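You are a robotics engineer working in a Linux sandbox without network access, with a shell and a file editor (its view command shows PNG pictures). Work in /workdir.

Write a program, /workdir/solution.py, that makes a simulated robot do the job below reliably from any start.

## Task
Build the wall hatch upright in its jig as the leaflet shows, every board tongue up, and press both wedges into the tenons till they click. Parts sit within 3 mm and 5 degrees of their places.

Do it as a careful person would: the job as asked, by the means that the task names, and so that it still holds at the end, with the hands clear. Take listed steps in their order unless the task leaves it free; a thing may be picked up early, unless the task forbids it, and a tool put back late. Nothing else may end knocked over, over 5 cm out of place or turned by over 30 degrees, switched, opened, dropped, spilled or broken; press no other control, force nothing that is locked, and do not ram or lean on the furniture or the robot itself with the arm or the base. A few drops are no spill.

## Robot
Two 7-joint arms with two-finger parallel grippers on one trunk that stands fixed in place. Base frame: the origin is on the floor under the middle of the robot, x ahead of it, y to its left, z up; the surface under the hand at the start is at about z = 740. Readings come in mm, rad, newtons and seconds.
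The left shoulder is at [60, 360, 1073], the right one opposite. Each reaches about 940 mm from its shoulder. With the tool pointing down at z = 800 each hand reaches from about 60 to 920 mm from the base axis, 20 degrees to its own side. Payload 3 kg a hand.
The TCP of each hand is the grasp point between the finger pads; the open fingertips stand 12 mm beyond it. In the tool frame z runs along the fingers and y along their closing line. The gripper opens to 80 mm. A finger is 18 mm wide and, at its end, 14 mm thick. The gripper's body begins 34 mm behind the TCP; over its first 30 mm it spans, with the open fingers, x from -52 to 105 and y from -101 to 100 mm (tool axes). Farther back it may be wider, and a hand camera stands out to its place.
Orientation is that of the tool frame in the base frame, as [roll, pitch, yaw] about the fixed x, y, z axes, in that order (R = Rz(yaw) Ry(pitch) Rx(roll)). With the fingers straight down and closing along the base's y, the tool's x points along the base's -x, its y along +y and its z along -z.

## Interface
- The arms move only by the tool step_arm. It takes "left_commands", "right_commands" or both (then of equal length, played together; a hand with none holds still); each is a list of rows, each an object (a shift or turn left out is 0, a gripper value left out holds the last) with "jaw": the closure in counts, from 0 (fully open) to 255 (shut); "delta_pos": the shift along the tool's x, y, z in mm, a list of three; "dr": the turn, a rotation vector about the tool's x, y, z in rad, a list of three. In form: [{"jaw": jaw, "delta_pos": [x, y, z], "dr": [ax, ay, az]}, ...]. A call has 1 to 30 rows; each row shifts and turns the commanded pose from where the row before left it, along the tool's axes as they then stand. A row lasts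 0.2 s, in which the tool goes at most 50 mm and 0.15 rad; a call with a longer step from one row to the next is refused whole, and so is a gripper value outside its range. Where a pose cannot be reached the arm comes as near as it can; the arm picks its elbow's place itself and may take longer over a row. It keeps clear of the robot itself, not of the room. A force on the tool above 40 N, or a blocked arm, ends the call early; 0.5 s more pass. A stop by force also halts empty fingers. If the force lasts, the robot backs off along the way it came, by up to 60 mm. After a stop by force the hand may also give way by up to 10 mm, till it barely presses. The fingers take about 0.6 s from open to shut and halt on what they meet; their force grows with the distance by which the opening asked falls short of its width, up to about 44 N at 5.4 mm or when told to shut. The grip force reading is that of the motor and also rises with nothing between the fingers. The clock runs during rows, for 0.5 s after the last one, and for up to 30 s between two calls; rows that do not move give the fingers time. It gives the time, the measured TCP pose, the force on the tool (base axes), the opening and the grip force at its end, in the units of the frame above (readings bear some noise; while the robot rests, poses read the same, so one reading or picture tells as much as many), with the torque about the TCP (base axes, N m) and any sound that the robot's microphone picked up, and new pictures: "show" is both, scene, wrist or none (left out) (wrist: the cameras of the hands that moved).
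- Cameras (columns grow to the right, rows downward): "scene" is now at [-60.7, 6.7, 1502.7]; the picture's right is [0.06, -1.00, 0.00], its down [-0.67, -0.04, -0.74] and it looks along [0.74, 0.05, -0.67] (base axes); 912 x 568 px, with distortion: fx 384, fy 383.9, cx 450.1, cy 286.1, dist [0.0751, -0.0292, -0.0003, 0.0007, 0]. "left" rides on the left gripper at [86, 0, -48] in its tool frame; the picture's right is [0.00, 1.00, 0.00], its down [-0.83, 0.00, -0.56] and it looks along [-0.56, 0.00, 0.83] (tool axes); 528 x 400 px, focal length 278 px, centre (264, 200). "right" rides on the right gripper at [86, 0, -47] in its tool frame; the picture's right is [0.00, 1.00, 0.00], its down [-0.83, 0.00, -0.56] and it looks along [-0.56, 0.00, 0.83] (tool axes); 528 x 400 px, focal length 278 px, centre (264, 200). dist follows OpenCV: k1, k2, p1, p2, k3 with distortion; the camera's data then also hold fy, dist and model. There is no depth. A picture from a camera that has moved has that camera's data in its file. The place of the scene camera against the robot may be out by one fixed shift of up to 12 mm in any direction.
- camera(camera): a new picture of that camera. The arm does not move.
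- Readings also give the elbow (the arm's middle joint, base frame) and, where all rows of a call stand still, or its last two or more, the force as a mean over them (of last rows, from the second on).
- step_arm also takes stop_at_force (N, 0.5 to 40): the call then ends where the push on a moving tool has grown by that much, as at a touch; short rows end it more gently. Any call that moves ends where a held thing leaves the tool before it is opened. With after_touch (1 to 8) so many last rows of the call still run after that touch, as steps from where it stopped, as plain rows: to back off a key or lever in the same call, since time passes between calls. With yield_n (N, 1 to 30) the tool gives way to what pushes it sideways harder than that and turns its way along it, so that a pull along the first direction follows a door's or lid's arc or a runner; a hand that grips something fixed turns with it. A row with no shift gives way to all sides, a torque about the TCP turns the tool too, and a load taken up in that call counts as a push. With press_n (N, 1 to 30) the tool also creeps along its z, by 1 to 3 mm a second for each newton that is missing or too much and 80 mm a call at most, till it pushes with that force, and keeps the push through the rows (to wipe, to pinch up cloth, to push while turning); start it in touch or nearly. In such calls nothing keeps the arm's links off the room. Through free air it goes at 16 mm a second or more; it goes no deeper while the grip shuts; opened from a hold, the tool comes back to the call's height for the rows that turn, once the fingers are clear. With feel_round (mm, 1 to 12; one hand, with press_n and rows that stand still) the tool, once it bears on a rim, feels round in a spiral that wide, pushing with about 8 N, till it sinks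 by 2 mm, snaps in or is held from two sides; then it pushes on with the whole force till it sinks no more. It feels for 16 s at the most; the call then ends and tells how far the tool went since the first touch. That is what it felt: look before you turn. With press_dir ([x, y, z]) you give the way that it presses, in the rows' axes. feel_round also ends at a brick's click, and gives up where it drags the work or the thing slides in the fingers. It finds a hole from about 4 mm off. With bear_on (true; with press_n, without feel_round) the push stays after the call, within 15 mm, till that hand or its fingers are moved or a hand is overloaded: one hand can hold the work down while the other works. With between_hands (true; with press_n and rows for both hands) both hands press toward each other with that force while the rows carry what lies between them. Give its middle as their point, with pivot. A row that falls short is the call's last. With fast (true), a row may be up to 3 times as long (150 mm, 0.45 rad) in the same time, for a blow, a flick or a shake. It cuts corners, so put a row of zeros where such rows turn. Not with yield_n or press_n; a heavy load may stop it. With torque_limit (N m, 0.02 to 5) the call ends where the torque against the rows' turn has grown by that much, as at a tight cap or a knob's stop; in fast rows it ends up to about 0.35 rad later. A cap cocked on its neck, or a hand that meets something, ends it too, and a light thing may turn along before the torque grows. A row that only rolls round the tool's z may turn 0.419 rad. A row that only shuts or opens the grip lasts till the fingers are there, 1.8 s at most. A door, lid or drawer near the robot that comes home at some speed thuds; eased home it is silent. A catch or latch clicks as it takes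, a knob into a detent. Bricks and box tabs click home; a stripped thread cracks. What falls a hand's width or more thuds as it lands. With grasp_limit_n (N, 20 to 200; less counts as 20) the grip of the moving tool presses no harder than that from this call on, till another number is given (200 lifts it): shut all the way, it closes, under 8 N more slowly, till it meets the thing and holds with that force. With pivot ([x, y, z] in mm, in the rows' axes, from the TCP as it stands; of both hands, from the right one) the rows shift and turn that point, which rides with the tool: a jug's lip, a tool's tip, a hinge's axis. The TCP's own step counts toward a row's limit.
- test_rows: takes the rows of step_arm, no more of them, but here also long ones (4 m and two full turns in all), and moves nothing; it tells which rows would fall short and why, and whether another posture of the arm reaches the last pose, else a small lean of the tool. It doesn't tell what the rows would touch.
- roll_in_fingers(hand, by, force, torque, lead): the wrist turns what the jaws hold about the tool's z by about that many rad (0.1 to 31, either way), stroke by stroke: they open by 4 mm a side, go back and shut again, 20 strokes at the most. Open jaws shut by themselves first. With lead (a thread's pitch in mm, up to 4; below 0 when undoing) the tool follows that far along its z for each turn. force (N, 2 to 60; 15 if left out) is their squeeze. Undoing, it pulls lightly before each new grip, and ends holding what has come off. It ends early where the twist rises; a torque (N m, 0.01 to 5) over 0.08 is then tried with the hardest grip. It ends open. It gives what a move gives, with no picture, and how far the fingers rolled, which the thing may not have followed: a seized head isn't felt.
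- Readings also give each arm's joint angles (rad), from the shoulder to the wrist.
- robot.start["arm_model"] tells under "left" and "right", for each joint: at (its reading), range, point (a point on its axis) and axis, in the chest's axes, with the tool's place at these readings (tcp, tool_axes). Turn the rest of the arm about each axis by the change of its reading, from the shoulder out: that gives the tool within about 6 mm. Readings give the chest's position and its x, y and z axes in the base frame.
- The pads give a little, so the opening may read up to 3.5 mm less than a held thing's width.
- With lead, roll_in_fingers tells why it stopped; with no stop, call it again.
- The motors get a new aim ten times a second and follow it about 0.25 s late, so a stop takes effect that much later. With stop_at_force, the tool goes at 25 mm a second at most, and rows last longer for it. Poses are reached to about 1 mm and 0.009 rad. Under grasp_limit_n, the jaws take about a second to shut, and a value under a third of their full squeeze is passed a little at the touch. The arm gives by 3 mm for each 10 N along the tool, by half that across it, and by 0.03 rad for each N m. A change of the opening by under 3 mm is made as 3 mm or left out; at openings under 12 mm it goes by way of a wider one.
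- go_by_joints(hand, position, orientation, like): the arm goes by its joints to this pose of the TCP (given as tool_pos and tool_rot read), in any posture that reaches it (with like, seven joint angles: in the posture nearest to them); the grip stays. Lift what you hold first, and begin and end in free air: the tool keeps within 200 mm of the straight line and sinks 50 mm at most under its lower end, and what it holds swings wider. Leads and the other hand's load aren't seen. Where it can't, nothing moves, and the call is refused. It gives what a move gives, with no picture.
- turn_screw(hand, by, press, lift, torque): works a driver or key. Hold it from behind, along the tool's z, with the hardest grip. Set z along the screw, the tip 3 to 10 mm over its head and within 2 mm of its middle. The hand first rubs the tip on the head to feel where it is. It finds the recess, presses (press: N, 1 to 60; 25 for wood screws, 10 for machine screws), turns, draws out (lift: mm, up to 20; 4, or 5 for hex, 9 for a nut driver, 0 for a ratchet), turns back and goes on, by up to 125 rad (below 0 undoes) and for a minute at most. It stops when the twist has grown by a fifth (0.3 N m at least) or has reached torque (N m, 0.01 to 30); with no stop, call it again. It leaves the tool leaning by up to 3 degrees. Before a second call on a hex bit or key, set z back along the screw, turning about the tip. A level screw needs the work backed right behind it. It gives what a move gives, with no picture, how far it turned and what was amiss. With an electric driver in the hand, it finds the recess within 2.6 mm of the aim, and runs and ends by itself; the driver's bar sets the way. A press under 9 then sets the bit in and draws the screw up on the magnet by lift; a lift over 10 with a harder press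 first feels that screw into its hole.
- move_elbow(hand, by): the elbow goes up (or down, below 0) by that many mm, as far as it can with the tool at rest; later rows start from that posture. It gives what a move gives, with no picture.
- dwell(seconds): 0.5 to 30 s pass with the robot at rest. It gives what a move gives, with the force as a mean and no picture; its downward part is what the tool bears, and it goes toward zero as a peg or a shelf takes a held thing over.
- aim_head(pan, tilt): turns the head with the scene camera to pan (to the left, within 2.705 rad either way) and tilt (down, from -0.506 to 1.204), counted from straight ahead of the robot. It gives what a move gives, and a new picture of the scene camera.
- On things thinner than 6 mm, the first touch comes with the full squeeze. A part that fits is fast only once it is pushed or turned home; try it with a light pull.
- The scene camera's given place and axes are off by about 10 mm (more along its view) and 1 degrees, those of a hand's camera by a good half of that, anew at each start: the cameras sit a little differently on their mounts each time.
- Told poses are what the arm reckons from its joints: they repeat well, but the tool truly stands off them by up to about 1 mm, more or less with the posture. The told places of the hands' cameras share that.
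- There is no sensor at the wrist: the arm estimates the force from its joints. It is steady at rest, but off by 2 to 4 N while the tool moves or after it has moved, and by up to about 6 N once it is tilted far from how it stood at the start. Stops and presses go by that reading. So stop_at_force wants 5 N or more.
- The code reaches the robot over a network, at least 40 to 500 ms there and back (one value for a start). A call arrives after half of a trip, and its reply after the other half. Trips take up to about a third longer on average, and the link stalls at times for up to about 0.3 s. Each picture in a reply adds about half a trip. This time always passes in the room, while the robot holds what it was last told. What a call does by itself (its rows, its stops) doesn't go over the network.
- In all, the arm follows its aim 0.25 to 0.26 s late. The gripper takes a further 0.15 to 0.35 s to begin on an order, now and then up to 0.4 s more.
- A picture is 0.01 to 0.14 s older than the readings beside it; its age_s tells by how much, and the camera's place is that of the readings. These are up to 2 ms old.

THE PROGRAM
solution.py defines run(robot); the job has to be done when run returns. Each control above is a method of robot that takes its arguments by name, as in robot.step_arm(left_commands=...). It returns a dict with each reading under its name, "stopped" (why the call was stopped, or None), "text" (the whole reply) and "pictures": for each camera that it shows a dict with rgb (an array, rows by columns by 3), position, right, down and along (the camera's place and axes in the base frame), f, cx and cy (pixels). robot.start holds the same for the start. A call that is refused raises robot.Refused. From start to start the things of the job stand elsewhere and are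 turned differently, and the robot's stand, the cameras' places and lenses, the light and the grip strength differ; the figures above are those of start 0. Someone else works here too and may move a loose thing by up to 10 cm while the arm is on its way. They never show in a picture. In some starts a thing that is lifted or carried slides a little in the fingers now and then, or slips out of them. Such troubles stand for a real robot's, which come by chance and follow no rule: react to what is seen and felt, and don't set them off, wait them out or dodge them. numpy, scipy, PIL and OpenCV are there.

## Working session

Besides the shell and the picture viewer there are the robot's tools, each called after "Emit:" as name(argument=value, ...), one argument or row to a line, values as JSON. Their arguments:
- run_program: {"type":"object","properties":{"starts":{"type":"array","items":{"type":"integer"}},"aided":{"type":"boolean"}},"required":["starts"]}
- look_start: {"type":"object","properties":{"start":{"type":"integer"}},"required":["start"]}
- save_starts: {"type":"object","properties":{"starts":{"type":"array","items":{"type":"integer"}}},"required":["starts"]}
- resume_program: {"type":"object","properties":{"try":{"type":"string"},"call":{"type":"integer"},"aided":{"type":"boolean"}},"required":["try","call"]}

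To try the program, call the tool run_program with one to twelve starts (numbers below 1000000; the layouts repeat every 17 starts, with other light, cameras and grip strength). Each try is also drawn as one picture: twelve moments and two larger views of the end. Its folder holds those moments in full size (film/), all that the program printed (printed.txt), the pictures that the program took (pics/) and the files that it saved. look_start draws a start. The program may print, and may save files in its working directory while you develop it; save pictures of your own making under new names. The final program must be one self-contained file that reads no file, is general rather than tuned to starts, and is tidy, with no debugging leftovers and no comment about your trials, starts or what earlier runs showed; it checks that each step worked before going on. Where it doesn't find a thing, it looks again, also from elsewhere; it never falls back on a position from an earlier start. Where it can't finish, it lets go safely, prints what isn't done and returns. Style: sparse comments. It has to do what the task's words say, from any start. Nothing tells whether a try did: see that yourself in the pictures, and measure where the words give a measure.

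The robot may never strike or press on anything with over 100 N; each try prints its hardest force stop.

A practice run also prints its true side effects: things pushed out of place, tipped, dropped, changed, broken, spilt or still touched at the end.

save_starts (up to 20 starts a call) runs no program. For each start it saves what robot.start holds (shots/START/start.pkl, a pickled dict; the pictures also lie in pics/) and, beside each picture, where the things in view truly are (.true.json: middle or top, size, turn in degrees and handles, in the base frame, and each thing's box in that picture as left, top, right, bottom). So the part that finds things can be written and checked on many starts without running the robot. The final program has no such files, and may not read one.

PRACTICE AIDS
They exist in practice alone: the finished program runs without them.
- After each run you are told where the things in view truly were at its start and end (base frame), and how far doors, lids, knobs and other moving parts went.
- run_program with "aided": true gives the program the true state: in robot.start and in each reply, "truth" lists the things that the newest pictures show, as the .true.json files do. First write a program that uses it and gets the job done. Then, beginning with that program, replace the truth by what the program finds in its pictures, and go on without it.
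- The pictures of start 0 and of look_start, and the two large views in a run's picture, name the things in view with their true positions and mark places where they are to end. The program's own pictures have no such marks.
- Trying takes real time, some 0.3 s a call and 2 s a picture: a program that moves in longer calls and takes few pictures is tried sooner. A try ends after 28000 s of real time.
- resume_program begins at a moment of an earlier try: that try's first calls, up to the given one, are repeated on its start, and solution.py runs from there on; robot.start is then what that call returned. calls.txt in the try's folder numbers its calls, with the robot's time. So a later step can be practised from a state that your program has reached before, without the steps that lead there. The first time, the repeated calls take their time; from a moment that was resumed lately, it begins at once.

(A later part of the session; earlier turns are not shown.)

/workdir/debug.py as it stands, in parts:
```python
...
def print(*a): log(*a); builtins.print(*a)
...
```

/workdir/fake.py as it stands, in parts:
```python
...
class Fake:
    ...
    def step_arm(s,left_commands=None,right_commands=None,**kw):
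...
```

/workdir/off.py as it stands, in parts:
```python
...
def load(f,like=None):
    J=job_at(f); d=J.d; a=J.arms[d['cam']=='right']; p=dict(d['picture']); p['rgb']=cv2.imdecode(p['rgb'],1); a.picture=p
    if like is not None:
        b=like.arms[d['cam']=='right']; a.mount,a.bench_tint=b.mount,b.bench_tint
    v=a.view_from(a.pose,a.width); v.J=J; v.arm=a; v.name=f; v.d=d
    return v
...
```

```bash
cd /workdir && for f in $(grep -l "passed its limit at" runs/*/log.txt); do echo "== $f"; grep -B2 "passed its limit at" $f | sed 's/  */ /g' | cut -c1-200 | head -14; done
```

```text
== runs/021_start1/log.txt
 658 1335.6 r step [698.2, -316.9, 784.6] w 0.0 [0.4, 0.1, 3.9] [ 0.15 0.7 -0.08 1.84 0.09 0.6 0.43] 
= 658 lower right 783.0 7 -> 1.6
 659 1336.9 r step [687.5, -317.2, 784.8] w 9.4 [1.1, 0.3, 0.5] [ 0.15 0.68 -0.08 1.9 0.1 0.56 0.42] {'stops so far': '1, the hardest at 40 N', 'stopped in row 4 (right hand)': 'the force on the tool 
--
 722 1472.5 r step [542.6, -329.7, 933.8] w 0.0 [0.8, 0.0, 0.3] [ 0.18 -0.03 -0.12 2.58 0.06 0.38 -0.18] {'stops so far': '1, the hardest at 40 N'}
 723 1474.5 r go_b [703.9, -289.1, 840.4] w 0.0 [1.2, -0.2, 0.3] [ 0.13 0.61 -0.02 1.83 0.02 0.71 -0.66] {'stops so far': '1, the hardest at 40 N'}
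 724 1477.6 r step [702.6, -288.6, 785.1] w 10.1 [2.6, -0.4, -0.1] [ 0.13 0.72 -0.02 1.81 0.02 0.62 -0.66] {'stops so far': '2, the hardest at 40 N', 'stopped in row 4 (right hand)': 'the force on the
== runs/022_start2/log.txt
 1109 2188.5 r step [934.9, -228.5, 759.8] w 0.0 [-2.2, 1.6, 1.1] [ 0.05 1.53 0.23 0.64 -0.33 0.28 -3.07] {'stops so far': '1, the hardest at 40 N', 'stopped in row 4 (right hand)': "the force on the 
= 1109 lower right 752.9 7 -> 6.9
 1110 2191.5 r step [935.6, -295.6, 754.5] w 9.7 [-3.0, 0.6, 3.5] [-0.08 1.49 0.3 0.75 -0.34 0.23 -3.19] {'stops so far': '2, the hardest at 40 N', 'stopped in row 12 (right hand)': 'the force on the 
--
 1326 2705.1 r step [936.3, -227.3, 759.7] w 0.0 [-3.7, -2.3, 4.9] [ 0.13 1.6 0.07 0.47 -0.45 0.41 -2.61] {'stops so far': '2, the hardest at 40 N'}
= 1326 lower right 756.8 7 -> 2.9
 1327 2708.2 r step [934.9, -316.4, 754.4] w 0.0 [-2.8, 0.9, 1.5] [-0.02 1.46 0.11 0.76 -0.51 0.25 -2.67] {'stops so far': '3, the hardest at 40 N', 'stopped in row 13 (right hand)': 'the force on the
== runs/023_start13/log.txt
 666 1386.0 l step [699.8, 16.8, 775.8] w 0.0 [1.1, 0.4, 1.5] [ 0.44 0.94 0.07 1.4 -0.08 0.79 0.17] {'stopped in row 26 (left hand)': "the force on the tool changed by as much as was asked; the comman
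= 666 lower left 758.7 9 2 -> 17.1
 667 1391.3 l step [699.7, 136.1, 752.3] w 0.0 [0.0, 0.2, -0.1] [ 0.28 0.86 0.06 1.65 -0.08 0.63 0.02] {'stops so far': '1, the hardest at 40 N', 'stopped in row 23 (left hand)': 'the force on the too
--
 722 1522.5 l step [691.2, 47.6, 772.1] w 0.0 [0.4, -0.2, 0.7] [ 0.49 0.86 -0.02 1.6 -0.24 0.6 1.2 ] {'stops so far': '1, the hardest at 40 N', 'stopped in row 26 (left hand)': "the force on the tool 
= 722 lower left 757.3 9 2 -> 14.8
 723 1524.9 l step [690.9, 86.0, 753.7] w 0.0 [-0.3, 0.3, 0.3] [ 0.45 0.85 -0.03 1.67 -0.25 0.52 1.17] {'stops so far': '2, the hardest at 40 N', 'stopped in row 8 (left hand)': 'the force on the tool
--
 830 1761.3 l step [669.8, 79.5, 755.9] w 0.0 [-0.5, 0.7, 1.6] [ 0.47 0.8 -0.04 1.79 -0.17 0.4 0.74] {'stops so far': '2, the hardest at 40 N', 'stopped in row 29 (left hand)': "the force on the tool 
= 830 lower left 745.5 9 2 -> 10.4
 831 1763.2 l step [685.3, 72.6, 756.8] w 0.0 [-1.2, 0.8, 1.7] [ 0.46 0.84 -0.03 1.71 -0.16 0.45 0.72] {'stops so far': '3, the hardest at 40 N', 'stopped in row 6 (left hand)': 'the force on the tool
--
 889 1898.3 l step [680.3, 79.1, 757.3] w 0.0 [0.3, 0.7, 1.1] [ 0.38 0.86 0.06 1.63 -0.07 0.66 0.1 ] {'stops so far': '3, the hardest at 40 N', 'stopped in row 29 (left hand)': "the force on the tool 
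= 889 lower left 748.0 9 2 -> 9.3
== runs/023_start3/log.txt
 1 views stile[ 615.6 -110.9 1034.8] E(-5 nan 0.19 nan)
 1 views stile[ 621.1 -95.3 1051.3] E(0 nan nan nan)
 162 312.2 r go_b [624.0, -187.2, 915.7] w 29.5 [-1.8, -1.6, -0.3] [-0.03 0.42 0.06 2.28 1.99 1.26 1.15] {'stops so far': '1, the hardest at 40 N', 'stopped (right hand)': 'the force on the tool passe
 163 313.7 r go_b [620.9, -234.1, 890.5] w 29.5 [-2.7, -0.2, -0.3] [-0.17 0.54 0.07 2.26 1.92 1.43 0.81] {'stops so far': '1, the hardest at 40 N'}
 164 315.2 r go_b [663.9, -164.1, 893.7] w 29.5 [-2.3, 1.5, 0.1] [-0.09 0.65 0.14 2.12 2.1 1.44 0.44] {'stops so far': '2, the hardest at 40 N', 'stopped (right hand)': 'the force on the tool passed i
== runs/023_start6/log.txt
 843 1892.0 r step [694.4, -5.5, 767.6] w 0.0 [-1.1, 1.6, 2.3] [ 0.61 0.9 -0.1 1.6 -0.39 0.42 1.11] {'stopped in row 28 (right hand)': "the force on the tool changed by as much as was asked; the comma
= 843 lower right 758.2 9 2 -> 9.4
 844 1896.4 r step [694.6, -101.8, 754.4] w 0.0 [-0.9, 1.6, -1.7] [ 0.5 0.83 -0.13 1.8 -0.42 0.25 1.03] {'stops so far': '1, the hardest at 40 N', 'stopped in row 18 (right hand)': 'the force on the t
--
 860 1941.6 r step [686.6, -16.6, 759.6] w 0.0 [1.4, -1.9, 1.9] [ 0.48 0.95 0.03 1.45 -0.03 0.75 0.57] {'stops so far': '1, the hardest at 40 N', 'stopped in row 29 (right hand)': "the force on the to
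= 860 lower right 750.1 9 2 -> 9.5
 861 1945.1 r step [693.6, -83.9, 752.4] w 0.9 [0.7, 1.7, 0.6] [ 0.39 0.9 0.02 1.57 -0.03 0.68 0.48] {'stops so far': '2, the hardest at 40 N', 'stopped in row 13 (right hand)': 'the force on the tool
--
 878 1991.2 r step [687.5, -30.8, 761.1] w 0.0 [0.3, 1.5, 2.7] [ 0.49 0.88 -0. 1.63 -0.16 0.49 0.6 ] {'stops so far': '2, the hardest at 40 N', 'stopped in row 28 (right hand)': "the force on the tool
= 878 lower right 750.0 9 2 -> 11.1
 879 1995.2 r step [687.6, -113.5, 753.5] w 0.0 [-2.3, 0.8, 0.8] [ 0.37 0.81 0. 1.78 -0.16 0.39 0.5 ] {'stops so far': '3, the hardest at 40 N', 'stopped in row 16 (right hand)': 'the force on the too
--
= 962 lower left 752.4 9 2 -> 10.4
 963 2219.7 l step [690.9, -56.1, 754.8] w 0.0 [31.2, -1.1, 5.7] [ 0.72 0.99 -0.16 1.5 -0.71 0.34 1.39] {'stops so far': '3, the hardest at 40 N'}
== runs/023_start7/log.txt
 771 1709.0 r step [520.5, 71.6, 953.6] w 0.0 [-0.5, 1.2, -0.5] [ 0.79 0.49 0.19 1.77 -0.91 1.26 -0.09] 
 772 1712.4 r go_b [612.3, 79.2, 813.7] w 0.0 [2.6, 0.5, -2.7] [0.5 0.78 0.15 1.66 0.38 0.61 1.66] 
 773 1718.8 r step [611.9, 78.2, 755.0] w 8.0 [3.9, 1.8, -2.8] [0.5 0.9 0.16 1.61 0.39 0.54 1.62] {'stops so far': '1, the hardest at 40 N', 'stopped in row 28 (right hand)': 'the force on the tool pa
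= 773 lower right 749.0 9 2 -> 6.0
 774 1720.3 r step [616.1, 77.2, 754.9] w 0.0 [3.3, 0.8, -1.9] [0.49 0.91 0.16 1.59 0.39 0.55 1.62] {'stops so far': '2, the hardest at 40 N', 'stopped in row 3 (right hand)': 'the force on the tool p
--
 874 1983.2 l step [684.5, 128.8, 760.1] w 0.0 [-1.5, -0.9, 2.7] [ 0.35 0.81 0.01 1.7 -0.01 0.63 0.43] {'stops so far': '2, the hardest at 40 N', 'stopped in row 28 (left hand)': "the force on the too
= 874 lower left 749.4 9 2 -> 10.7
 875 1985.8 l step [647.4, 128.9, 761.0] w 10.0 [-1.0, -0.5, 2.6] [ 0.38 0.73 0. 1.86 -0.02 0.54 0.46] {'stops so far': '3, the hardest at 40 N', 'stopped in row 9 (left hand)': 'the force on the tool
== runs/024_start15/log.txt
 563 1036.1 r step [732.0, 5.4, 771.7] w 0.0 [-1.7, -2.0, 1.8] [ 0.49 1.02 0.03 1.31 -0.18 0.67 0.71] {'stopped in row 27 (right hand)': "the force on the tool changed by as much as was asked; the com
= 563 lower right 759.3 9 2 -> 12.4
 564 1038.9 r step [704.4, 50.5, 754.2] w 4.1 [-0.5, -1.3, -0.2] [ 0.57 1.06 0.01 1.28 -0.19 0.67 0.79] {'stops so far': '1, the hardest at 40 N', 'stopped in row 12 (right hand)': 'the force on the t
--
 608 1135.3 r step [742.8, 7.5, 774.4] w 0.0 [-1.4, -0.9, 3.0] [ 0.67 1. -0.23 1.5 -0.35 0.21 0.87] {'stops so far': '1, the hardest at 40 N', 'stopped in row 29 (right hand)': "the force on the tool 
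= 608 lower right 765.0 9 2 -> 9.4
 609 1139.4 r step [686.0, -57.2, 765.0] w 9.6 [3.9, -0.9, 0.8] [ 0.74 0.86 -0.33 1.86 -0.38 0. 0.94] {'stops so far': '2, the hardest at 52 N', 'stopped in row 18 (right hand)': 'the force on the too
== runs/029_start105/log.txt
 173 407.3 r step [837.3, -174.5, 990.6] w 79.6 [-0.7, 0.8, -1.0] [ 0.25 1.03 0.02 0.68 -0.09 1.4 -1.99] 
 174 shot right
 175 411.2 r go_b [820.1, -155.6, 984.1] w 79.6 [11.4, -3.6, -0.5] [ 0.39 0.92 -0.05 0.93 -0.41 1.31 -2.09] {'stops so far': '1, the hardest at 40 N', 'stopped (right hand)': 'the force on the tool pa
 176 413.2 r go_b [821.1, -175.0, 1004.5] w 79.6 [3.7, -0.9, -1.3] [ 0.33 0.71 -0.01 1.29 -0.56 0.98 -1.89] {'stops so far': '2, the hardest at 60 N', 'stopped (right hand)': 'the force on the tool pa
 177 414.8 r go_b [820.5, -170.7, 1010.7] w 79.6 [-1.5, 0.7, -1.8] [ 0.34 0.7 -0.02 1.3 -0.6 0.97 -1.92] {'stops so far': '3, the hardest at 60 N', 'stopped (right hand)': 'the force on the tool passe
 178 416.4 r go_b [808.2, -152.2, 1007.6] w 79.6 [0.1, -5.5, 3.4] [ 0.38 0.67 -0.02 1.37 -0.7 0.94 -2. ] {'stops so far': '4, the hardest at 60 N', 'stopped (right hand)': 'the force on the tool passe
 179 418.4 r go_b [769.5, -159.2, 1008.8] w 79.6 [20.0, -1.4, 8.5] [ 0.29 0.47 0.03 1.71 -0.7 0.62 -1.72] {'stops so far': '5, the hardest at 60 N', 'stopped (right hand)': 'the force on the tool pass
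 180 419.9 r go_b [771.0, -158.2, 1014.8] w 79.6 [12.6, -4.8, 5.3] [ 0.29 0.46 0.04 1.71 -0.72 0.63 -1.77] {'stops so far': '6, the hardest at 60 N', 'stopped (right hand)': 'the force on the tool pas
== runs/029_start114/log.txt
 187 366.9 l go_b [646.9, 297.6, 1061.1] w 79.8 [0.6, 0.1, 1.7] [ 0.13 0. 0.06 2.22 -0.93 0.68 -0.86] 
 188 369.0 l go_b [497.9, 429.9, 1069.6] w 79.8 [0.3, -0.8, -0.1] [-0.02 -0.31 -0.13 2.41 -0.04 1.04 -0.12] 
 189 370.5 r go_b [801.4, -146.5, 987.0] w 80.0 [3.1, -9.0, 2.2] [ 0.29 0.81 0.05 1.08 -0.23 1.23 -1.65] {'stops so far': '1, the hardest at 58 N', 'stopped (right hand)': 'the force on the tool passe
 190 372.0 r go_b [790.1, -149.1, 999.2] w 80.0 [11.8, -9.0, 1.5] [ 0.32 0.69 0.04 1.29 -0.38 1.09 -1.56] {'stops so far': '2, the hardest at 58 N', 'stopped (right hand)': 'the force on the tool pass
 191 373.3 r go_b [792.2, -147.0, 1005.6] w 80.0 [14.0, -10.9, 1.4] [ 0.33 0.68 0.04 1.29 -0.45 1.08 -1.68] {'stops so far': '3, the hardest at 58 N', 'stopped (right hand)': 'the force on the tool pa
== runs/033_start106/log.txt
 584 1176.4 l step [659.9, 24.2, 840.2] w 21.8 [-0.7, 0.2, -0.6] [ 0.34 0.69 0.17 1.72 0.07 0.67 -1.14] 
 585 1179.5 l step [659.8, 24.0, 785.4] w 21.8 [-1.2, 0.7, 1.0] [ 0.34 0.8 0.17 1.69 0.06 0.59 -1.14] 
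 586 1181.7 l step [662.0, 25.9, 796.5] w 0.0 [1.7, 0.6, 5.8] [ 0.34 0.78 0.16 1.7 0.06 0.59 -1.14] {'stops so far': '1, the hardest at 86 N', 'stopped in row 1 (left hand)': 'the force on the tool pa
== runs/033_start5004/log.txt
 truth pale hatch board [756.0, 3.0, 1007.0] -89.0 13
> 672 hand_over left [board 6]
 673 1277.3 l go_b [741.3, 22.3, 1043.4] w 0.0 [-1.8, -4.1, -0.5] [ 0.39 0.65 -0.01 1.23 0.36 1.16 1.84] {'stops so far': '1, the hardest at 48 N', 'stopped (left hand)': 'the force on the tool passed
```

```bash
cd /workdir && ls runs/033_start106/*.pkl | grep -E "/(5[6-9]|6[01])" ; python - <<'E'
import pickle,cv2,numpy as np
ims=[]
for n in ['583_left','593_left','595_left','598_left','602_right','605_right','607_right','612_left']:
    d=pickle.load(open(f'runs/033_start106/{n}.pkl','rb'))
    im=cv2.imdecode(d['picture']['rgb'],1)[...,::-1].copy(); cv2.putText(im,n,(3,14),0,.5,(0,0,255),1)
    print(n,[(t['name'],t['centre'],t['yaw'],t['tilt']) for t in d['truth'] if 'wedge' in t['name']])
    ims.append(im)
cv2.imwrite('v/a.png',np.vstack([np.hstack(ims[:4]),np.hstack(ims[4:])]))
E
```

```text
runs/033_start106/561_right.pkl
runs/033_start106/565_right.pkl
runs/033_start106/570_left.pkl
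runs/033_start106/572_left.pkl
runs/033_start106/583_left.pkl
runs/033_start106/593_left.pkl
runs/033_start106/595_left.pkl
runs/033_start106/598_left.pkl
runs/033_start106/602_right.pkl
runs/033_start106/605_right.pkl
runs/033_start106/607_right.pkl
runs/033_start106/612_left.pkl
runs/033_start106/617_left.pkl
583_left [('tenon wedge', [660.0, 25.0, 765.0], -90.0, 0), ('tenon wedge', [785.0, -116.0, 1036.0], -91.0, 0)]
593_left [('tenon wedge', [660.0, 26.0, 765.0], -90.0, 8), ('tenon wedge', [785.0, -116.0, 1036.0], -91.0, 0)]
595_left [('tenon wedge', [660.0, 26.0, 765.0], -90.0, 8), ('tenon wedge', [785.0, -116.0, 1036.0], -91.0, 0)]
598_left [('tenon wedge', [660.0, 26.0, 765.0], -90.0, 8), ('tenon wedge', [785.0, -116.0, 1036.0], -91.0, 0)]
602_right [('tenon wedge', [660.0, 26.0, 765.0], -90.0, 8), ('tenon wedge', [785.0, -116.0, 1036.0], -91.0, 0)]
605_right [('tenon wedge', [660.0, 26.0, 765.0], -90.0, 8), ('tenon wedge', [785.0, -116.0, 1036.0], -91.0, 0)]
607_right [('tenon wedge', [660.0, 26.0, 765.0], -90.0, 8), ('tenon wedge', [785.0, -116.0, 1036.0], -91.0, 0)]
612_left [('tenon wedge', [660.0, 26.0, 765.0], -90.0, 8), ('tenon wedge', [785.0, -116.0, 1036.0], -91.0, 0)]
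```

View /workdir/v/a.png

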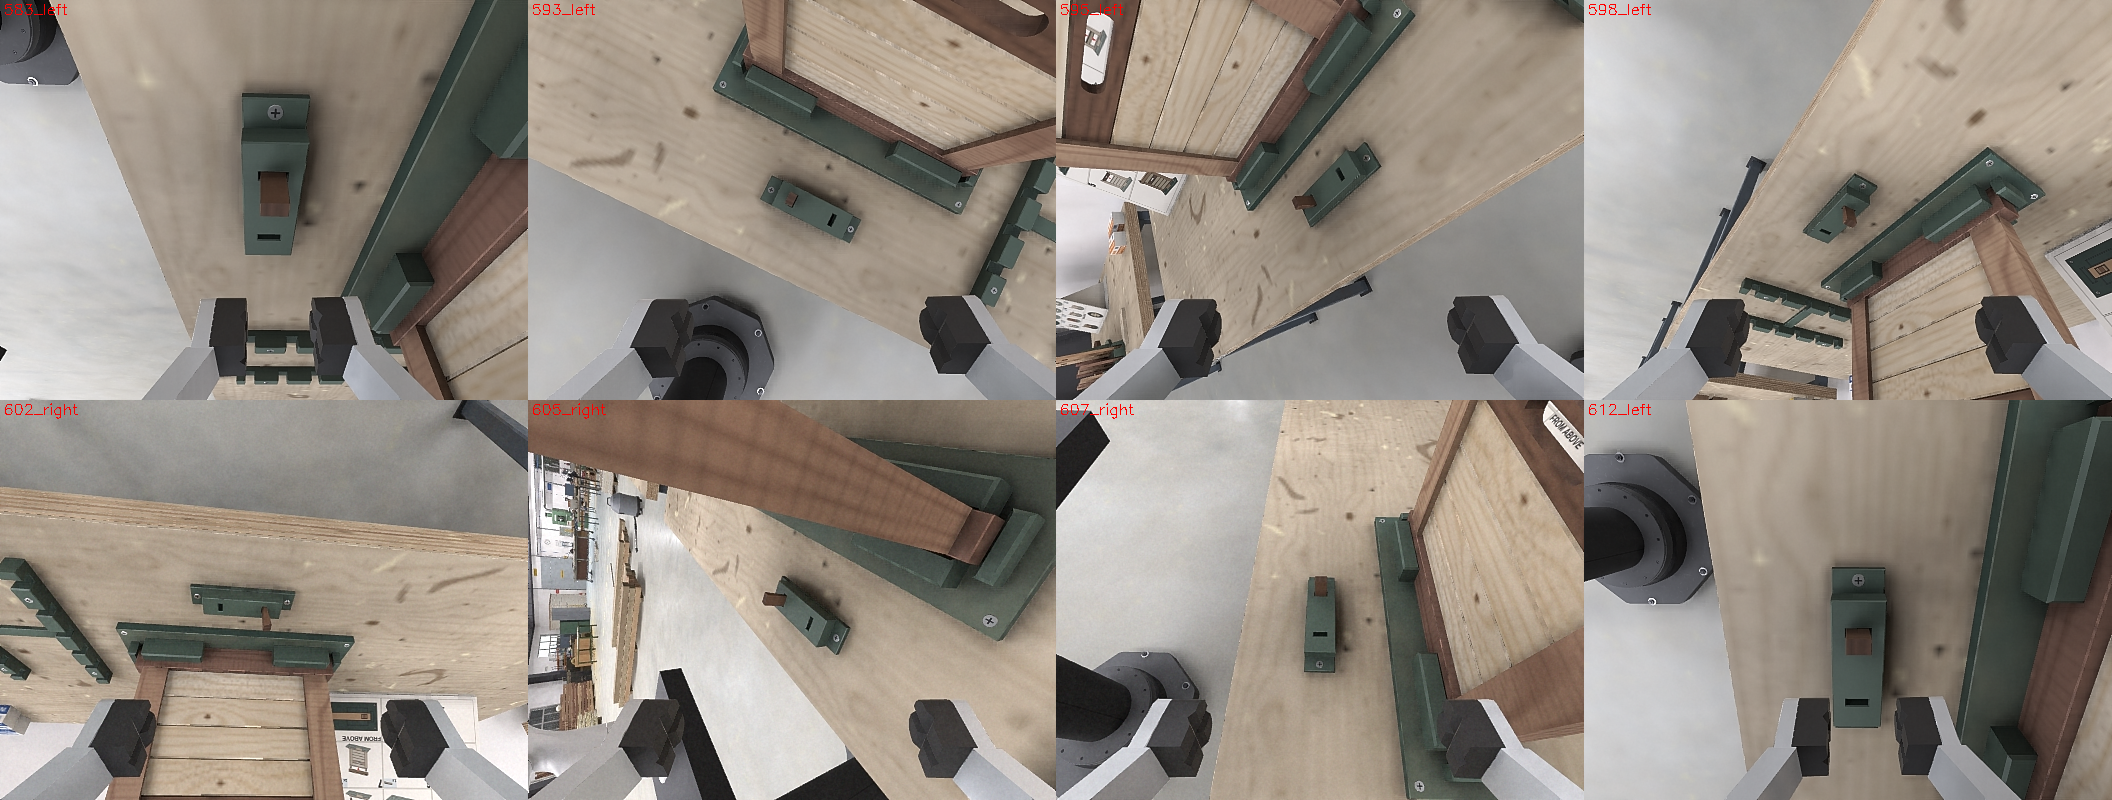

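```bash
cd /workdir && cat > solution.py <<'E'
def show(tag, r):
    print(tag, r['clock'], r['left_tool_pos'], r['left_width'], r['left_wrist_force'], r['left_finger_force'], r['stopped'])
def run(robot):
    show('start', {'stopped': None, **robot.start})
    r = robot.step_arm(left_commands=[{'jaw': 255}], show='wrist'); show('shut', r); print(r['text'])
E
```

```text
(no output)
```

Emit:
resume_program(
  try="033_start106",
  call=587,
  aided=true,
)

```text
start 106: the program ran to its end; ended at 1174 s after 1 calls; force stops 0; side effects: wj wedge0 is still touched; picture: runs/034_start106/film.png
truly, at the start (base frame, mm): tongued rail middle [738.0, 192.0, 760.0], turned 14.0 degrees; grooved rail middle [758.0, 421.0, 757.0], turned 9.0 degrees; grooved stile middle [748.0, 279.0, 753.0], turned -87.0 degrees; grooved stile middle [778.0, 351.0, 753.0], turned -90.0 degrees; pale hatch board middle [645.0, -305.0, 769.0], turned -90.0 degrees; pale hatch board middle [695.0, -305.0, 769.0], turned -90.0 degrees; pale hatch board middle [795.0, -305.0, 769.0], turned -90.0 degrees; pale hatch board middle [845.0, -305.0, 769.0], turned -90.0 degrees; slotted hatch board middle [745.0, -305.0, 769.0], turned -90.0 degrees; pale hatch board middle [895.0, -305.0, 769.0], turned -90.0 degrees; tenon wedge middle [660.0, 25.0, 765.0], turned -90.0 degrees; tenon wedge middle [660.0, -25.0, 765.0], turned -90.0 degrees
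truly, at the end (base frame, mm): tongued rail middle [785.0, 0.0, 772.0], turned -90.0 degrees; grooved rail middle [786.0, -1.0, 1020.0], turned -90.0 degrees; grooved stile middle [786.0, 112.0, 896.0], turned -90.0 degrees; grooved stile middle [786.0, -112.0, 897.0], turned 90.0 degrees; pale hatch board middle [786.0, -1.0, 843.0], turned 90.0 degrees; pale hatch board middle [785.0, 0.0, 807.0], turned 90.0 degrees; pale hatch board middle [786.0, -1.0, 879.0], turned 90.0 degrees; pale hatch board middle [786.0, 0.0, 915.0], turned -90.0 degrees; slotted hatch board middle [786.0, 0.0, 951.0], turned 90.0 degrees; pale hatch board middle [786.0, 0.0, 987.0], turned -90.0 degrees; tenon wedge middle [660.0, 25.0, 765.0], turned -90.0 degrees; tenon wedge middle [785.0, -117.0, 1036.0], turned -91.0 degrees
start 1172.1 [659.9, 24.2, 785.0] 21.8 [-0.4, -0.5, 0.8] 0.1 None
shut 1173.4 [659.9, 24.2, 785.1] 12.5 [-0.4, -0.6, 0.7] 31.2 None
clock: 1173.4
left_tool_pos: [659.9, 24.2, 785.1]
left_tool_rot: [-3.14, 0.166, 1.595]
left_wrist_force: [-0.4, -0.6, 0.7]
left_mean force: [-0.27, -0.43, 0.72]
left_torque: [0.13, -0.03, 0.04]
left_width: 12.5
left_finger_force: 31.2
left_joint angles: [0.335, 0.801, 0.171, 1.689, 0.047, 0.585, -1.134]
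left_elbow: [322.9, 253.0, 1235.0]
right_tool_pos: [786.0, -118.7, 1080.3]
right_tool_rot: [3.14, 0.179, -1.574]
right_wrist_force: [-0.5, -0.9, 1.4]
right_mean force: [-0.49, -0.79, 1.4]
right_torque: [0.04, -0.02, 0.02]
right_width: 24.6
right_finger_force: 0.0
right_joint angles: [0.229, 0.745, 0.087, 0.963, 0.115, 1.386, -1.295]
right_elbow: [326.0, -290.9, 1250.2]
left joints allow a turn about the tool's z of: [2.967, -3.665]
chest position: [0.1, -0.1, 1073.1]
chest axes: [[1.0, 0.0, 0.0], [0.0, 1.0, 0.0], [0.0, 0.0, 1.0]]
head pan, tilt: [-0.002, 0.752]
```

```bash
cd /workdir && cat > exp9.py <<'E'
import numpy as np
from scipy.spatial.transform import Rotation
def run(robot):
    R = Rotation.from_euler('xyz', robot.start['left_tool_rot']).as_matrix()
    home = np.array(robot.start['left_tool_pos']); state = {'aim': home.copy()}
    def jaw(mm): return round(255 * (1 - mm / 80))
    def step(rows, **k):
        r = robot.step_arm(left_commands=rows, **k)
        if r['stopped']: state['aim'] = np.array(r['left_tool_pos'])
        return r
    def go(p):
        d = (p - state['aim']) @ R; state['aim'] = p.copy()
        return step([{'delta_pos': (d / 6).tolist()}] * 6 + [{}])
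    def show(tag, r): print(tag, r['left_tool_pos'], r['left_width'], r['left_wrist_force'], r['left_finger_force'], str(r['stopped'])[:75])
    for mode in MODES:
        for off in OFFS:
            step([{'jaw': jaw(22)}]); go(home + R[:, 1] * off)
            if mode == 'plain': r = step([{'jaw': 255}])
            if mode == 'limit':
                r = step([{'jaw': 255}], grasp_limit_n=20); show(f'  {mode} {off} first', r)
                r = step([{'jaw': 255}], grasp_limit_n=200)
            if mode == 'staged':
                r = step([{'jaw': jaw(13)}]); show(f'  {mode} {off} first', r)
                r = step([{'jaw': 255}])
            show(f'{mode} {off}', r)
MODES = ['limit', 'staged', 'plain']
OFFS = [0, 0.7, -0.7, 1.4, -1.4, 2.2, -2.2, 3, -3]
E
cp exp9.py solution.py
```

```text
(no output)
```

Emit:
resume_program(
  try="033_start106",
  call=587,
  aided=true,
)

```text
start 106: the program ran to its end; ended at 1325 s after 99 calls; force stops 0; side effects: wj wedge0 is still touched; picture: runs/035_start106/film.png
truly, at the start (base frame, mm): tongued rail middle [738.0, 192.0, 760.0], turned 14.0 degrees; grooved rail middle [758.0, 421.0, 757.0], turned 9.0 degrees; grooved stile middle [748.0, 279.0, 753.0], turned -87.0 degrees; grooved stile middle [778.0, 351.0, 753.0], turned -90.0 degrees; pale hatch board middle [645.0, -305.0, 769.0], turned -90.0 degrees; pale hatch board middle [695.0, -305.0, 769.0], turned -90.0 degrees; pale hatch board middle [795.0, -305.0, 769.0], turned -90.0 degrees; pale hatch board middle [845.0, -305.0, 769.0], turned -90.0 degrees; slotted hatch board middle [745.0, -305.0, 769.0], turned -90.0 degrees; pale hatch board middle [895.0, -305.0, 769.0], turned -90.0 degrees; tenon wedge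 middle [660.0, 25.0, 765.0], turned -90.0 degrees; tenon wedge middle [660.0, -25.0, 765.0], turned -90.0 degrees
truly, at the end (base frame, mm): tongued rail middle [785.0, 0.0, 772.0], turned -90.0 degrees; grooved rail middle [786.0, -1.0, 1020.0], turned -90.0 degrees; grooved stile middle [786.0, 112.0, 896.0], turned -90.0 degrees; grooved stile middle [786.0, -112.0, 897.0], turned 90.0 degrees; pale hatch board middle [786.0, -1.0, 843.0], turned 90.0 degrees; pale hatch board middle [785.0, 0.0, 807.0], turned 90.0 degrees; pale hatch board middle [786.0, -1.0, 879.0], turned 90.0 degrees; pale hatch board middle [786.0, 0.0, 915.0], turned -90.0 degrees; slotted hatch board middle [786.0, 0.0, 951.0], turned 90.0 degrees; pale hatch board middle [786.0, 0.0, 987.0], turned -90.0 degrees; tenon wedge middle [659.0, 25.0, 766.0], turned -88.0 degrees; tenon wedge middle [785.0, -117.0, 1036.0], turned -91.0 degrees
12.5 [-0.2, 0.3, 0.4] 31.1 None
  limit 2.2 first [661.5, 23.9, 785.2] 12.9 [-3.3, 0.7, 0.6] 19.0 None
limit 2.2 [661.5, 23.9, 785.2] 12.9 [-3.2, 0.7, 0.3] 19.3 None
  limit -2.2 first [658.5, 24.3, 785.0] 12.9 [1.3, -0.4, -0.7] 18.4 None
limit -2.2 [658.3, 24.5, 785.1] 12.5 [3.1, -0.8, -0.3] 31.1 None
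  limit 3 first [661.8, 23.4, 785.8] 12.9 [-6.1, 2.5, 1.2] 19.7 None
limit 3 [661.8, 23.4, 785.7] 12.9 [-6.1, 2.7, 0.9] 19.7 None
  limit -3 first [658.3, 24.1, 785.5] 12.9 [2.7, 0.2, -0.8] 17.9 None
limit -3 [658.2, 24.2, 785.8] 12.5 [2.1, 0.5, -1.0] 31.1 None
  staged 0 first [660.4, 23.8, 785.0] 13.3 [-1.8, 1.1, -1.2] 2.2 None
staged 0 [660.4, 23.8, 785.0] 12.5 [-2.0, 1.1, -1.2] 30.8 None
  staged 0.7 first [661.1, 23.7, 784.9] 12.5 [-2.1, 1.2, -0.7] 30.8 None
staged 0.7 [661.1, 23.7, 785.0] 12.5 [-2.1, 1.3, -0.8] 30.5 None
  staged -0.7 first [660.2, 23.9, 785.3] 13.3 [-0.9, 1.0, -0.8] 2.2 None
staged -0.7 [660.2, 23.8, 785.3] 12.5 [-1.0, 0.9, -1.0] 31.1 None
  staged 1.4 first [661.5, 23.4, 785.1] 12.9 [-2.7, 0.9, -0.7] 16.0 None
staged 1.4 [661.4, 23.3, 785.0] 12.5 [-4.0, 0.5, -0.8] 30.6 None
  staged -1.4 first [659.2, 24.1, 785.2] 13.3 [-0.4, -0.2, 0.2] 2.5 None
staged -1.4 [659.2, 24.1, 785.2] 12.5 [-0.2, -0.3, 0.3] 31.1 None
  staged 2.2 first [661.7, 23.7, 785.6] 12.9 [-4.1, -0.2, -1.1] 14.0 None
staged 2.2 [661.7, 23.7, 785.5] 12.5 [-3.6, 0.1, -1.0] 31.0 None
  staged -2.2 first [658.6, 24.0, 784.9] 13.3 [0.9, 0.0, 0.0] 2.6 None
staged -2.2 [658.7, 24.0, 785.1] 12.5 [1.0, -0.4, 0.2] 30.6 None
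  staged 3 first [661.2, 23.5, 784.9] 12.5 [-1.7, 0.8, 1.0] 31.2 stopped in row 1 (left hand): the held thing left the tool; the commanded p
staged 3 [661.2, 23.5, 784.9] 12.5 [-1.7, 0.5, 0.5] 31.2 None
  staged -3 first [658.7, 23.8, 784.9] 12.5 [3.2, 0.3, -1.0] 31.5 stopped in row 1 (left hand): the held thing left the tool; the commanded p
staged -3 [658.8, 23.8, 784.9] 12.5 [0.9, 0.9, -0.8] 31.1 None
plain 0 [659.7, 24.8, 785.1] 12.5 [-0.4, 0.8, 0.8] 31.4 None
plain 0.7 [660.9, 24.8, 785.2] 12.5 [-0.4, 0.4, 0.4] 30.6 None
plain -0.7 [658.8, 24.7, 785.2] 12.5 [0.9, -0.5, -0.8] 31.0 None
plain 1.4 [660.7, 24.5, 785.3] 12.5 [-4.1, 0.3, 0.3] 30.6 None
plain -1.4 [658.8, 24.3, 784.5] 12.5 [1.2, 0.4, 0.0] 30.7 None
plain 2.2 [661.4, 23.9, 784.7] 12.5 [-3.7, 1.5, -0.4] 30.9 None
plain -2.2 [658.6, 24.7, 785.4] 12.5 [1.4, 0.7, 0.0] 30.9 None
plain 3 [661.7, 23.8, 785.1] 12.5 [-4.8, 0.6, 0.5] 31.1 None
plain -3 [658.9, 24.9, 785.7] 12.5 [1.9, 0.5, 0.1] 30.9 None
```

```bash
cd /workdir && cat > exp10.py <<'E'
import numpy as np
from scipy.spatial.transform import Rotation
def run(robot):
    rng = np.random.default_rng(1)
    R = Rotation.from_euler('xyz', robot.start['left_tool_rot']).as_matrix()
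    home = np.array(robot.start['left_tool_pos']); state = {'aim': home.copy()}
    def jaw(mm): return round(255 * (1 - mm / 80))
    def step(rows, **k):
        r = robot.step_arm(left_commands=rows, **k)
        if r['stopped']: state['aim'] = np.array(r['left_tool_pos'])
        return r
    def go(p):
        d = (p - state['aim']) @ R; state['aim'] = p.copy()
        return step([{'delta_pos': d.tolist()}])
    def show(tag, r): print(tag, r['left_tool_pos'], r['left_width'], r['left_wrist_force'], r['left_finger_force'], str(r['stopped'])[:75])
    worst = 0
    for i in range(300):
        step([{'jaw': jaw(22)}])
        off = rng.uniform(-1, 1, 3) * [1.2, 2, 1.5]
        go(home + off)
        r = step([{'jaw': 255}])
        worst = max(worst, np.linalg.norm(r['left_wrist_force']))
        if r['stopped'] or abs(r['left_width'] - 12.5) > 1: show(f'{i} {off.round(1)}', r)
        if r['left_width'] < 5: break
    print('done', i, 'worst resting force', worst)
E
cp exp10.py solution.py
```

```text
(no output)
```

Emit:
resume_program(
  try="033_start106",
  call=587,
  aided=false,
)

```text
start 106: the program ran to its end; ended at 2217 s after 900 calls; force stops 1, the hardest at 40 N; side effects: wj wedge0 is still touched; picture: runs/036_start106/film.png
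truly, at the start (base frame, mm): tongued rail middle [738.0, 192.0, 760.0], turned 14.0 degrees; grooved rail middle [758.0, 421.0, 757.0], turned 9.0 degrees; grooved stile middle [748.0, 279.0, 753.0], turned -87.0 degrees; grooved stile middle [778.0, 351.0, 753.0], turned -90.0 degrees; pale hatch board middle [645.0, -305.0, 769.0], turned -90.0 degrees; pale hatch board middle [695.0, -305.0, 769.0], turned -90.0 degrees; pale hatch board middle [795.0, -305.0, 769.0], turned -90.0 degrees; pale hatch board middle [845.0, -305.0, 769.0], turned -90.0 degrees; slotted hatch board middle [745.0, -305.0, 769.0], turned -90.0 degrees; pale hatch board middle [895.0, -305.0, 769.0], turned -90.0 degrees; tenon wedge middle [660.0, 25.0, 765.0], turned -90.0 degrees; tenon wedge middle [660.0, -25.0, 765.0], turned -90.0 degrees
truly, at the end (base frame, mm): tongued rail middle [785.0, 0.0, 772.0], turned -90.0 degrees; grooved rail middle [786.0, -1.0, 1020.0], turned -90.0 degrees; grooved stile middle [786.0, 112.0, 896.0], turned -90.0 degrees; grooved stile middle [786.0, -112.0, 897.0], turned 90.0 degrees; pale hatch board middle [786.0, -1.0, 843.0], turned 90.0 degrees; pale hatch board middle [785.0, 0.0, 807.0], turned 90.0 degrees; pale hatch board middle [786.0, -1.0, 879.0], turned 90.0 degrees; pale hatch board middle [786.0, 0.0, 915.0], turned -90.0 degrees; slotted hatch board middle [786.0, 0.0, 951.0], turned 90.0 degrees; pale hatch board middle [786.0, 0.0, 987.0], turned -90.0 degrees; tenon wedge middle [661.0, 26.0, 765.0], turned -90.0 degrees; tenon wedge middle [785.0, -117.0, 1036.0], turned -91.0 degrees
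74 [-0.8  0.  -1.1] [659.9, 23.4, 784.8] 12.5 [-1.0, 0.2, -1.2] 30.9 stopped in row 1 (left hand): the force on the tool passed its limit at 40 
done 299 worst resting force 3.4380226875342172
```

```bash
cd /workdir && cat > exp11.py <<'E'
import numpy as np
from scipy.spatial.transform import Rotation
def run(robot):
    rng = np.random.default_rng(2)
    R = Rotation.from_euler('xyz', robot.start['left_tool_rot']).as_matrix()
    home = np.array(robot.start['left_tool_pos']); state = {'aim': home.copy()}
    def jaw(mm): return round(255 * (1 - mm / 80))
    def step(rows, **k):
        r = robot.step_arm(left_commands=rows, **k)
        if r['stopped']: state['aim'] = np.array(r['left_tool_pos'])
        return r
    def go(p):
        d = (p - state['aim']) @ R; state['aim'] = p.copy()
        return step([{'jaw': jaw(22)}] * 4 + [{'delta_pos': d.tolist()}, {}])
    creep = [{'delta_pos': [0.02 * (-1) ** i, 0, 0]} for i in range(6)]
    for dz in (3, 1.5, 0, -1.5, -3, -5, -7):
        out = []
        for i in range(24):
            off = rng.uniform(-1, 1, 3) * [1.2, 1.5, 0.7] + [0, 0, dz]
            go(home + off)
            r = step([{'jaw': 255, **creep[0]}] + creep[1:], stop_at_force=7)
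            if r['stopped']: out.append(f"{off.round(1)} {r['left_width']} {r['stopped'][30:75]}")
        print('dz', dz, 'stops', len(out), out[:4])
E
cp exp11.py solution.py
```

```text
(no output)
```

Emit:
resume_program(
  try="033_start106",
  call=587,
  aided=false,
)

```text
start 106: the program ran to its end; ended at 1937 s after 336 calls; force stops 1, the hardest at 40 N; side effects: wj wedge0 is still touched; picture: runs/037_start106/film.png
truly, at the start (base frame, mm): tongued rail middle [738.0, 192.0, 760.0], turned 14.0 degrees; grooved rail middle [758.0, 421.0, 757.0], turned 9.0 degrees; grooved stile middle [748.0, 279.0, 753.0], turned -87.0 degrees; grooved stile middle [778.0, 351.0, 753.0], turned -90.0 degrees; pale hatch board middle [645.0, -305.0, 769.0], turned -90.0 degrees; pale hatch board middle [695.0, -305.0, 769.0], turned -90.0 degrees; pale hatch board middle [795.0, -305.0, 769.0], turned -90.0 degrees; pale hatch board middle [845.0, -305.0, 769.0], turned -90.0 degrees; slotted hatch board middle [745.0, -305.0, 769.0], turned -90.0 degrees; pale hatch board middle [895.0, -305.0, 769.0], turned -90.0 degrees; tenon wedge middle [660.0, 25.0, 765.0], turned -90.0 degrees; tenon wedge middle [660.0, -25.0, 765.0], turned -90.0 degrees
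truly, at the end (base frame, mm): tongued rail middle [785.0, 0.0, 772.0], turned -90.0 degrees; grooved rail middle [786.0, -1.0, 1020.0], turned -90.0 degrees; grooved stile middle [786.0, 112.0, 896.0], turned -90.0 degrees; grooved stile middle [786.0, -112.0, 897.0], turned 90.0 degrees; pale hatch board middle [786.0, -1.0, 843.0], turned 90.0 degrees; pale hatch board middle [785.0, 0.0, 807.0], turned 90.0 degrees; pale hatch board middle [786.0, -1.0, 879.0], turned 90.0 degrees; pale hatch board middle [786.0, 0.0, 915.0], turned -90.0 degrees; slotted hatch board middle [786.0, 0.0, 951.0], turned 90.0 degrees; pale hatch board middle [786.0, 0.0, 987.0], turned -90.0 degrees; tenon wedge middle [661.0, 25.0, 765.0], turned -88.0 degrees; tenon wedge middle [785.0, -117.0, 1036.0], turned -91.0 degrees
dz 3 stops 0 []
dz 1.5 stops 0 []
dz 0 stops 1 ['[-0.7 -0.1 -0.4] 12.5 the force on the tool passed its limit at 40 ']
dz -1.5 stops 0 []
dz -3 stops 0 []
dz -5 stops 0 []
dz -7 stops 0 []
```

```bash
cd /workdir && python - <<'E'
import pickle,cv2,numpy as np,glob
ims=[]
for n in ['595_left','598_left','607_right']:
    d=pickle.load(open(f'runs/033_start106/{n}.pkl','rb'))
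    im=cv2.imdecode(d['picture']['rgb'],1)[...,::-1].copy()
    row=[np.uint8(255*(cv2.resize(im[285:385,a:a+100],None,fx=5,fy=5,interpolation=cv2.INTER_CUBIC)/255.*2.2).clip(0,1)) for a in (85,345)]
    ims.append(np.vstack(row))
cv2.imwrite('v/a.png',np.hstack(ims))
E
```

```text
(no output)
```

View /workdir/v/a.png

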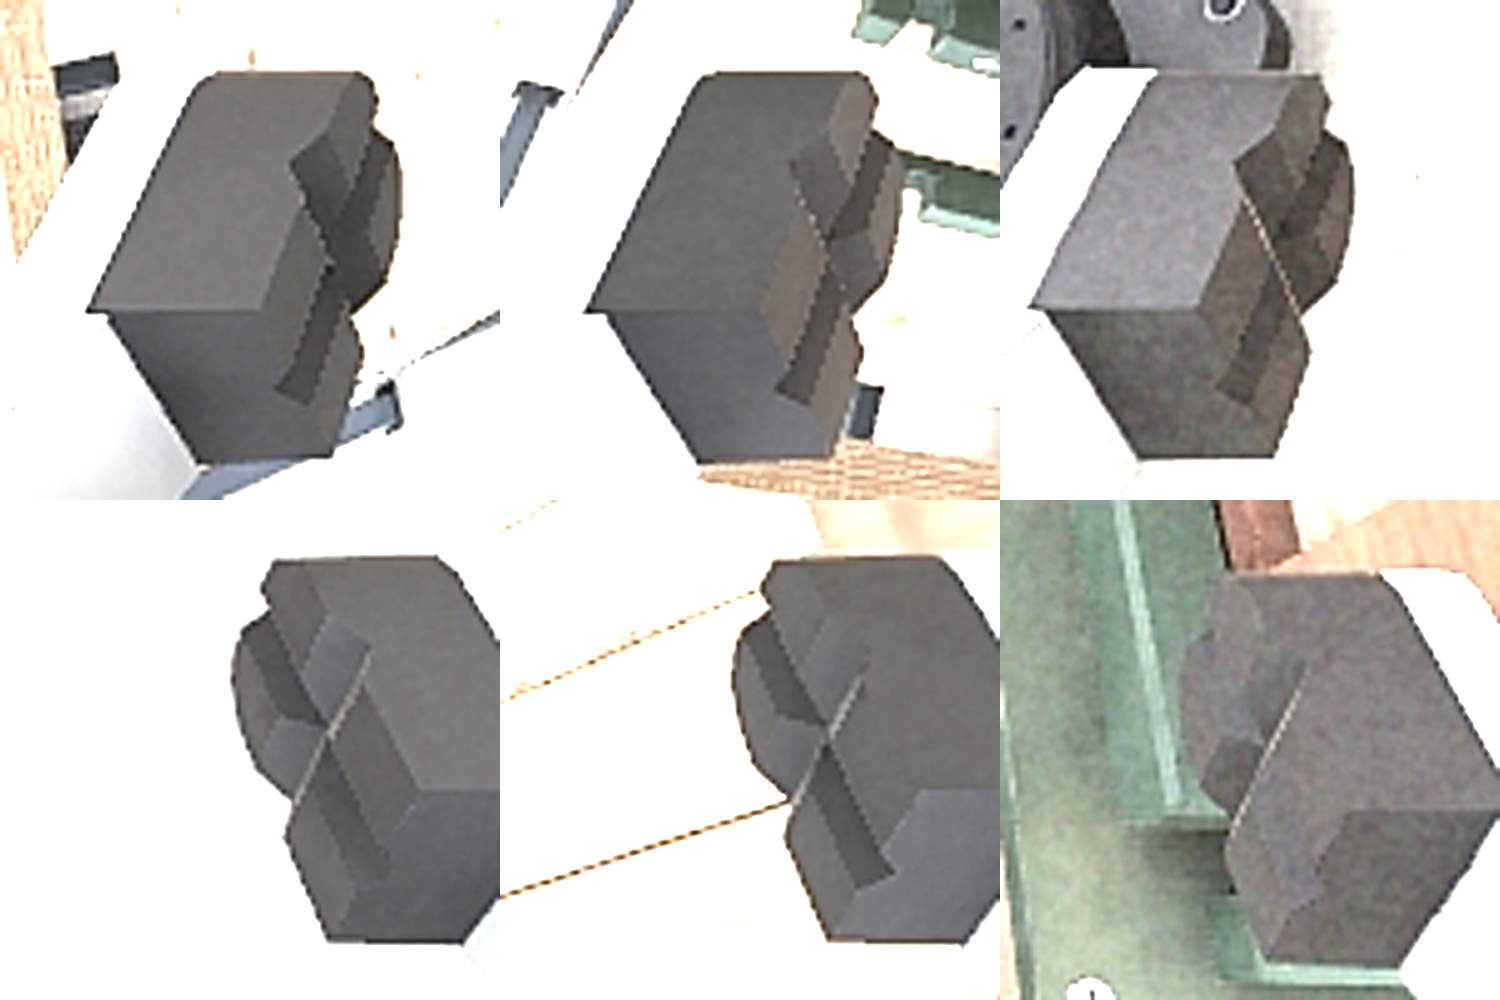

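```bash
cd /workdir && cat > exp12.py <<'E'
import numpy as np
from scipy.spatial.transform import Rotation
def run(robot):
    rng = np.random.default_rng(3)
    R = Rotation.from_euler('xyz', robot.start['left_tool_rot']).as_matrix()
    home = np.array(robot.start['left_tool_pos']); state = {'aim': home.copy()}
    def jaw(mm): return round(255 * (1 - mm / 80))
    def step(rows, **k):
        r = robot.step_arm(left_commands=rows, **k)
        if r['stopped']: state['aim'] = np.array(r['left_tool_pos'])
        return r
    for i in range(440):
        step([{'jaw': jaw(22)}])
        off = rng.uniform([-1.0, -0.4, -1.2], [-0.1, 0.2, 0.2]) + [0, 0, -3 * (i % 2)]
        d = (home + off - state['aim']) @ R; state['aim'] = home + off
        r = step([{'delta_pos': d.tolist()}, {}, {'jaw': 255}])
        if r['stopped'] or abs(r['left_width'] - 12.5) > 1:
            print(i, 'deep' if i % 2 else 'usual', off.round(1), r['left_tool_pos'], r['left_width'], str(r['stopped'])[30:85])
    print('done', i)
E
cp exp12.py solution.py
```

```text
(no output)
```

Emit:
resume_program(
  try="033_start106",
  call=587,
  aided=false,
)

```text
start 106: the program ran to its end; ended at 2516 s after 880 calls; force stops 0; side effects: wj wedge0 is still touched; picture: runs/038_start106/film.png
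truly, at the start (base frame, mm): tongued rail middle [738.0, 192.0, 760.0], turned 14.0 degrees; grooved rail middle [758.0, 421.0, 757.0], turned 9.0 degrees; grooved stile middle [748.0, 279.0, 753.0], turned -87.0 degrees; grooved stile middle [778.0, 351.0, 753.0], turned -90.0 degrees; pale hatch board middle [645.0, -305.0, 769.0], turned -90.0 degrees; pale hatch board middle [695.0, -305.0, 769.0], turned -90.0 degrees; pale hatch board middle [795.0, -305.0, 769.0], turned -90.0 degrees; pale hatch board middle [845.0, -305.0, 769.0], turned -90.0 degrees; slotted hatch board middle [745.0, -305.0, 769.0], turned -90.0 degrees; pale hatch board middle [895.0, -305.0, 769.0], turned -90.0 degrees; tenon wedge middle [660.0, 25.0, 765.0], turned -90.0 degrees; tenon wedge middle [660.0, -25.0, 765.0], turned -90.0 degrees
truly, at the end (base frame, mm): tongued rail middle [785.0, 0.0, 772.0], turned -90.0 degrees; grooved rail middle [786.0, -1.0, 1020.0], turned -90.0 degrees; grooved stile middle [786.0, 112.0, 896.0], turned -90.0 degrees; grooved stile middle [786.0, -112.0, 897.0], turned 90.0 degrees; pale hatch board middle [786.0, -1.0, 843.0], turned 90.0 degrees; pale hatch board middle [785.0, 0.0, 807.0], turned 90.0 degrees; pale hatch board middle [786.0, -1.0, 879.0], turned 90.0 degrees; pale hatch board middle [786.0, 0.0, 915.0], turned -90.0 degrees; slotted hatch board middle [786.0, 0.0, 951.0], turned 90.0 degrees; pale hatch board middle [786.0, 0.0, 987.0], turned -90.0 degrees; tenon wedge middle [659.0, 26.0, 765.0], turned -89.0 degrees; tenon wedge middle [785.0, -117.0, 1036.0], turned -91.0 degrees
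done 439
```

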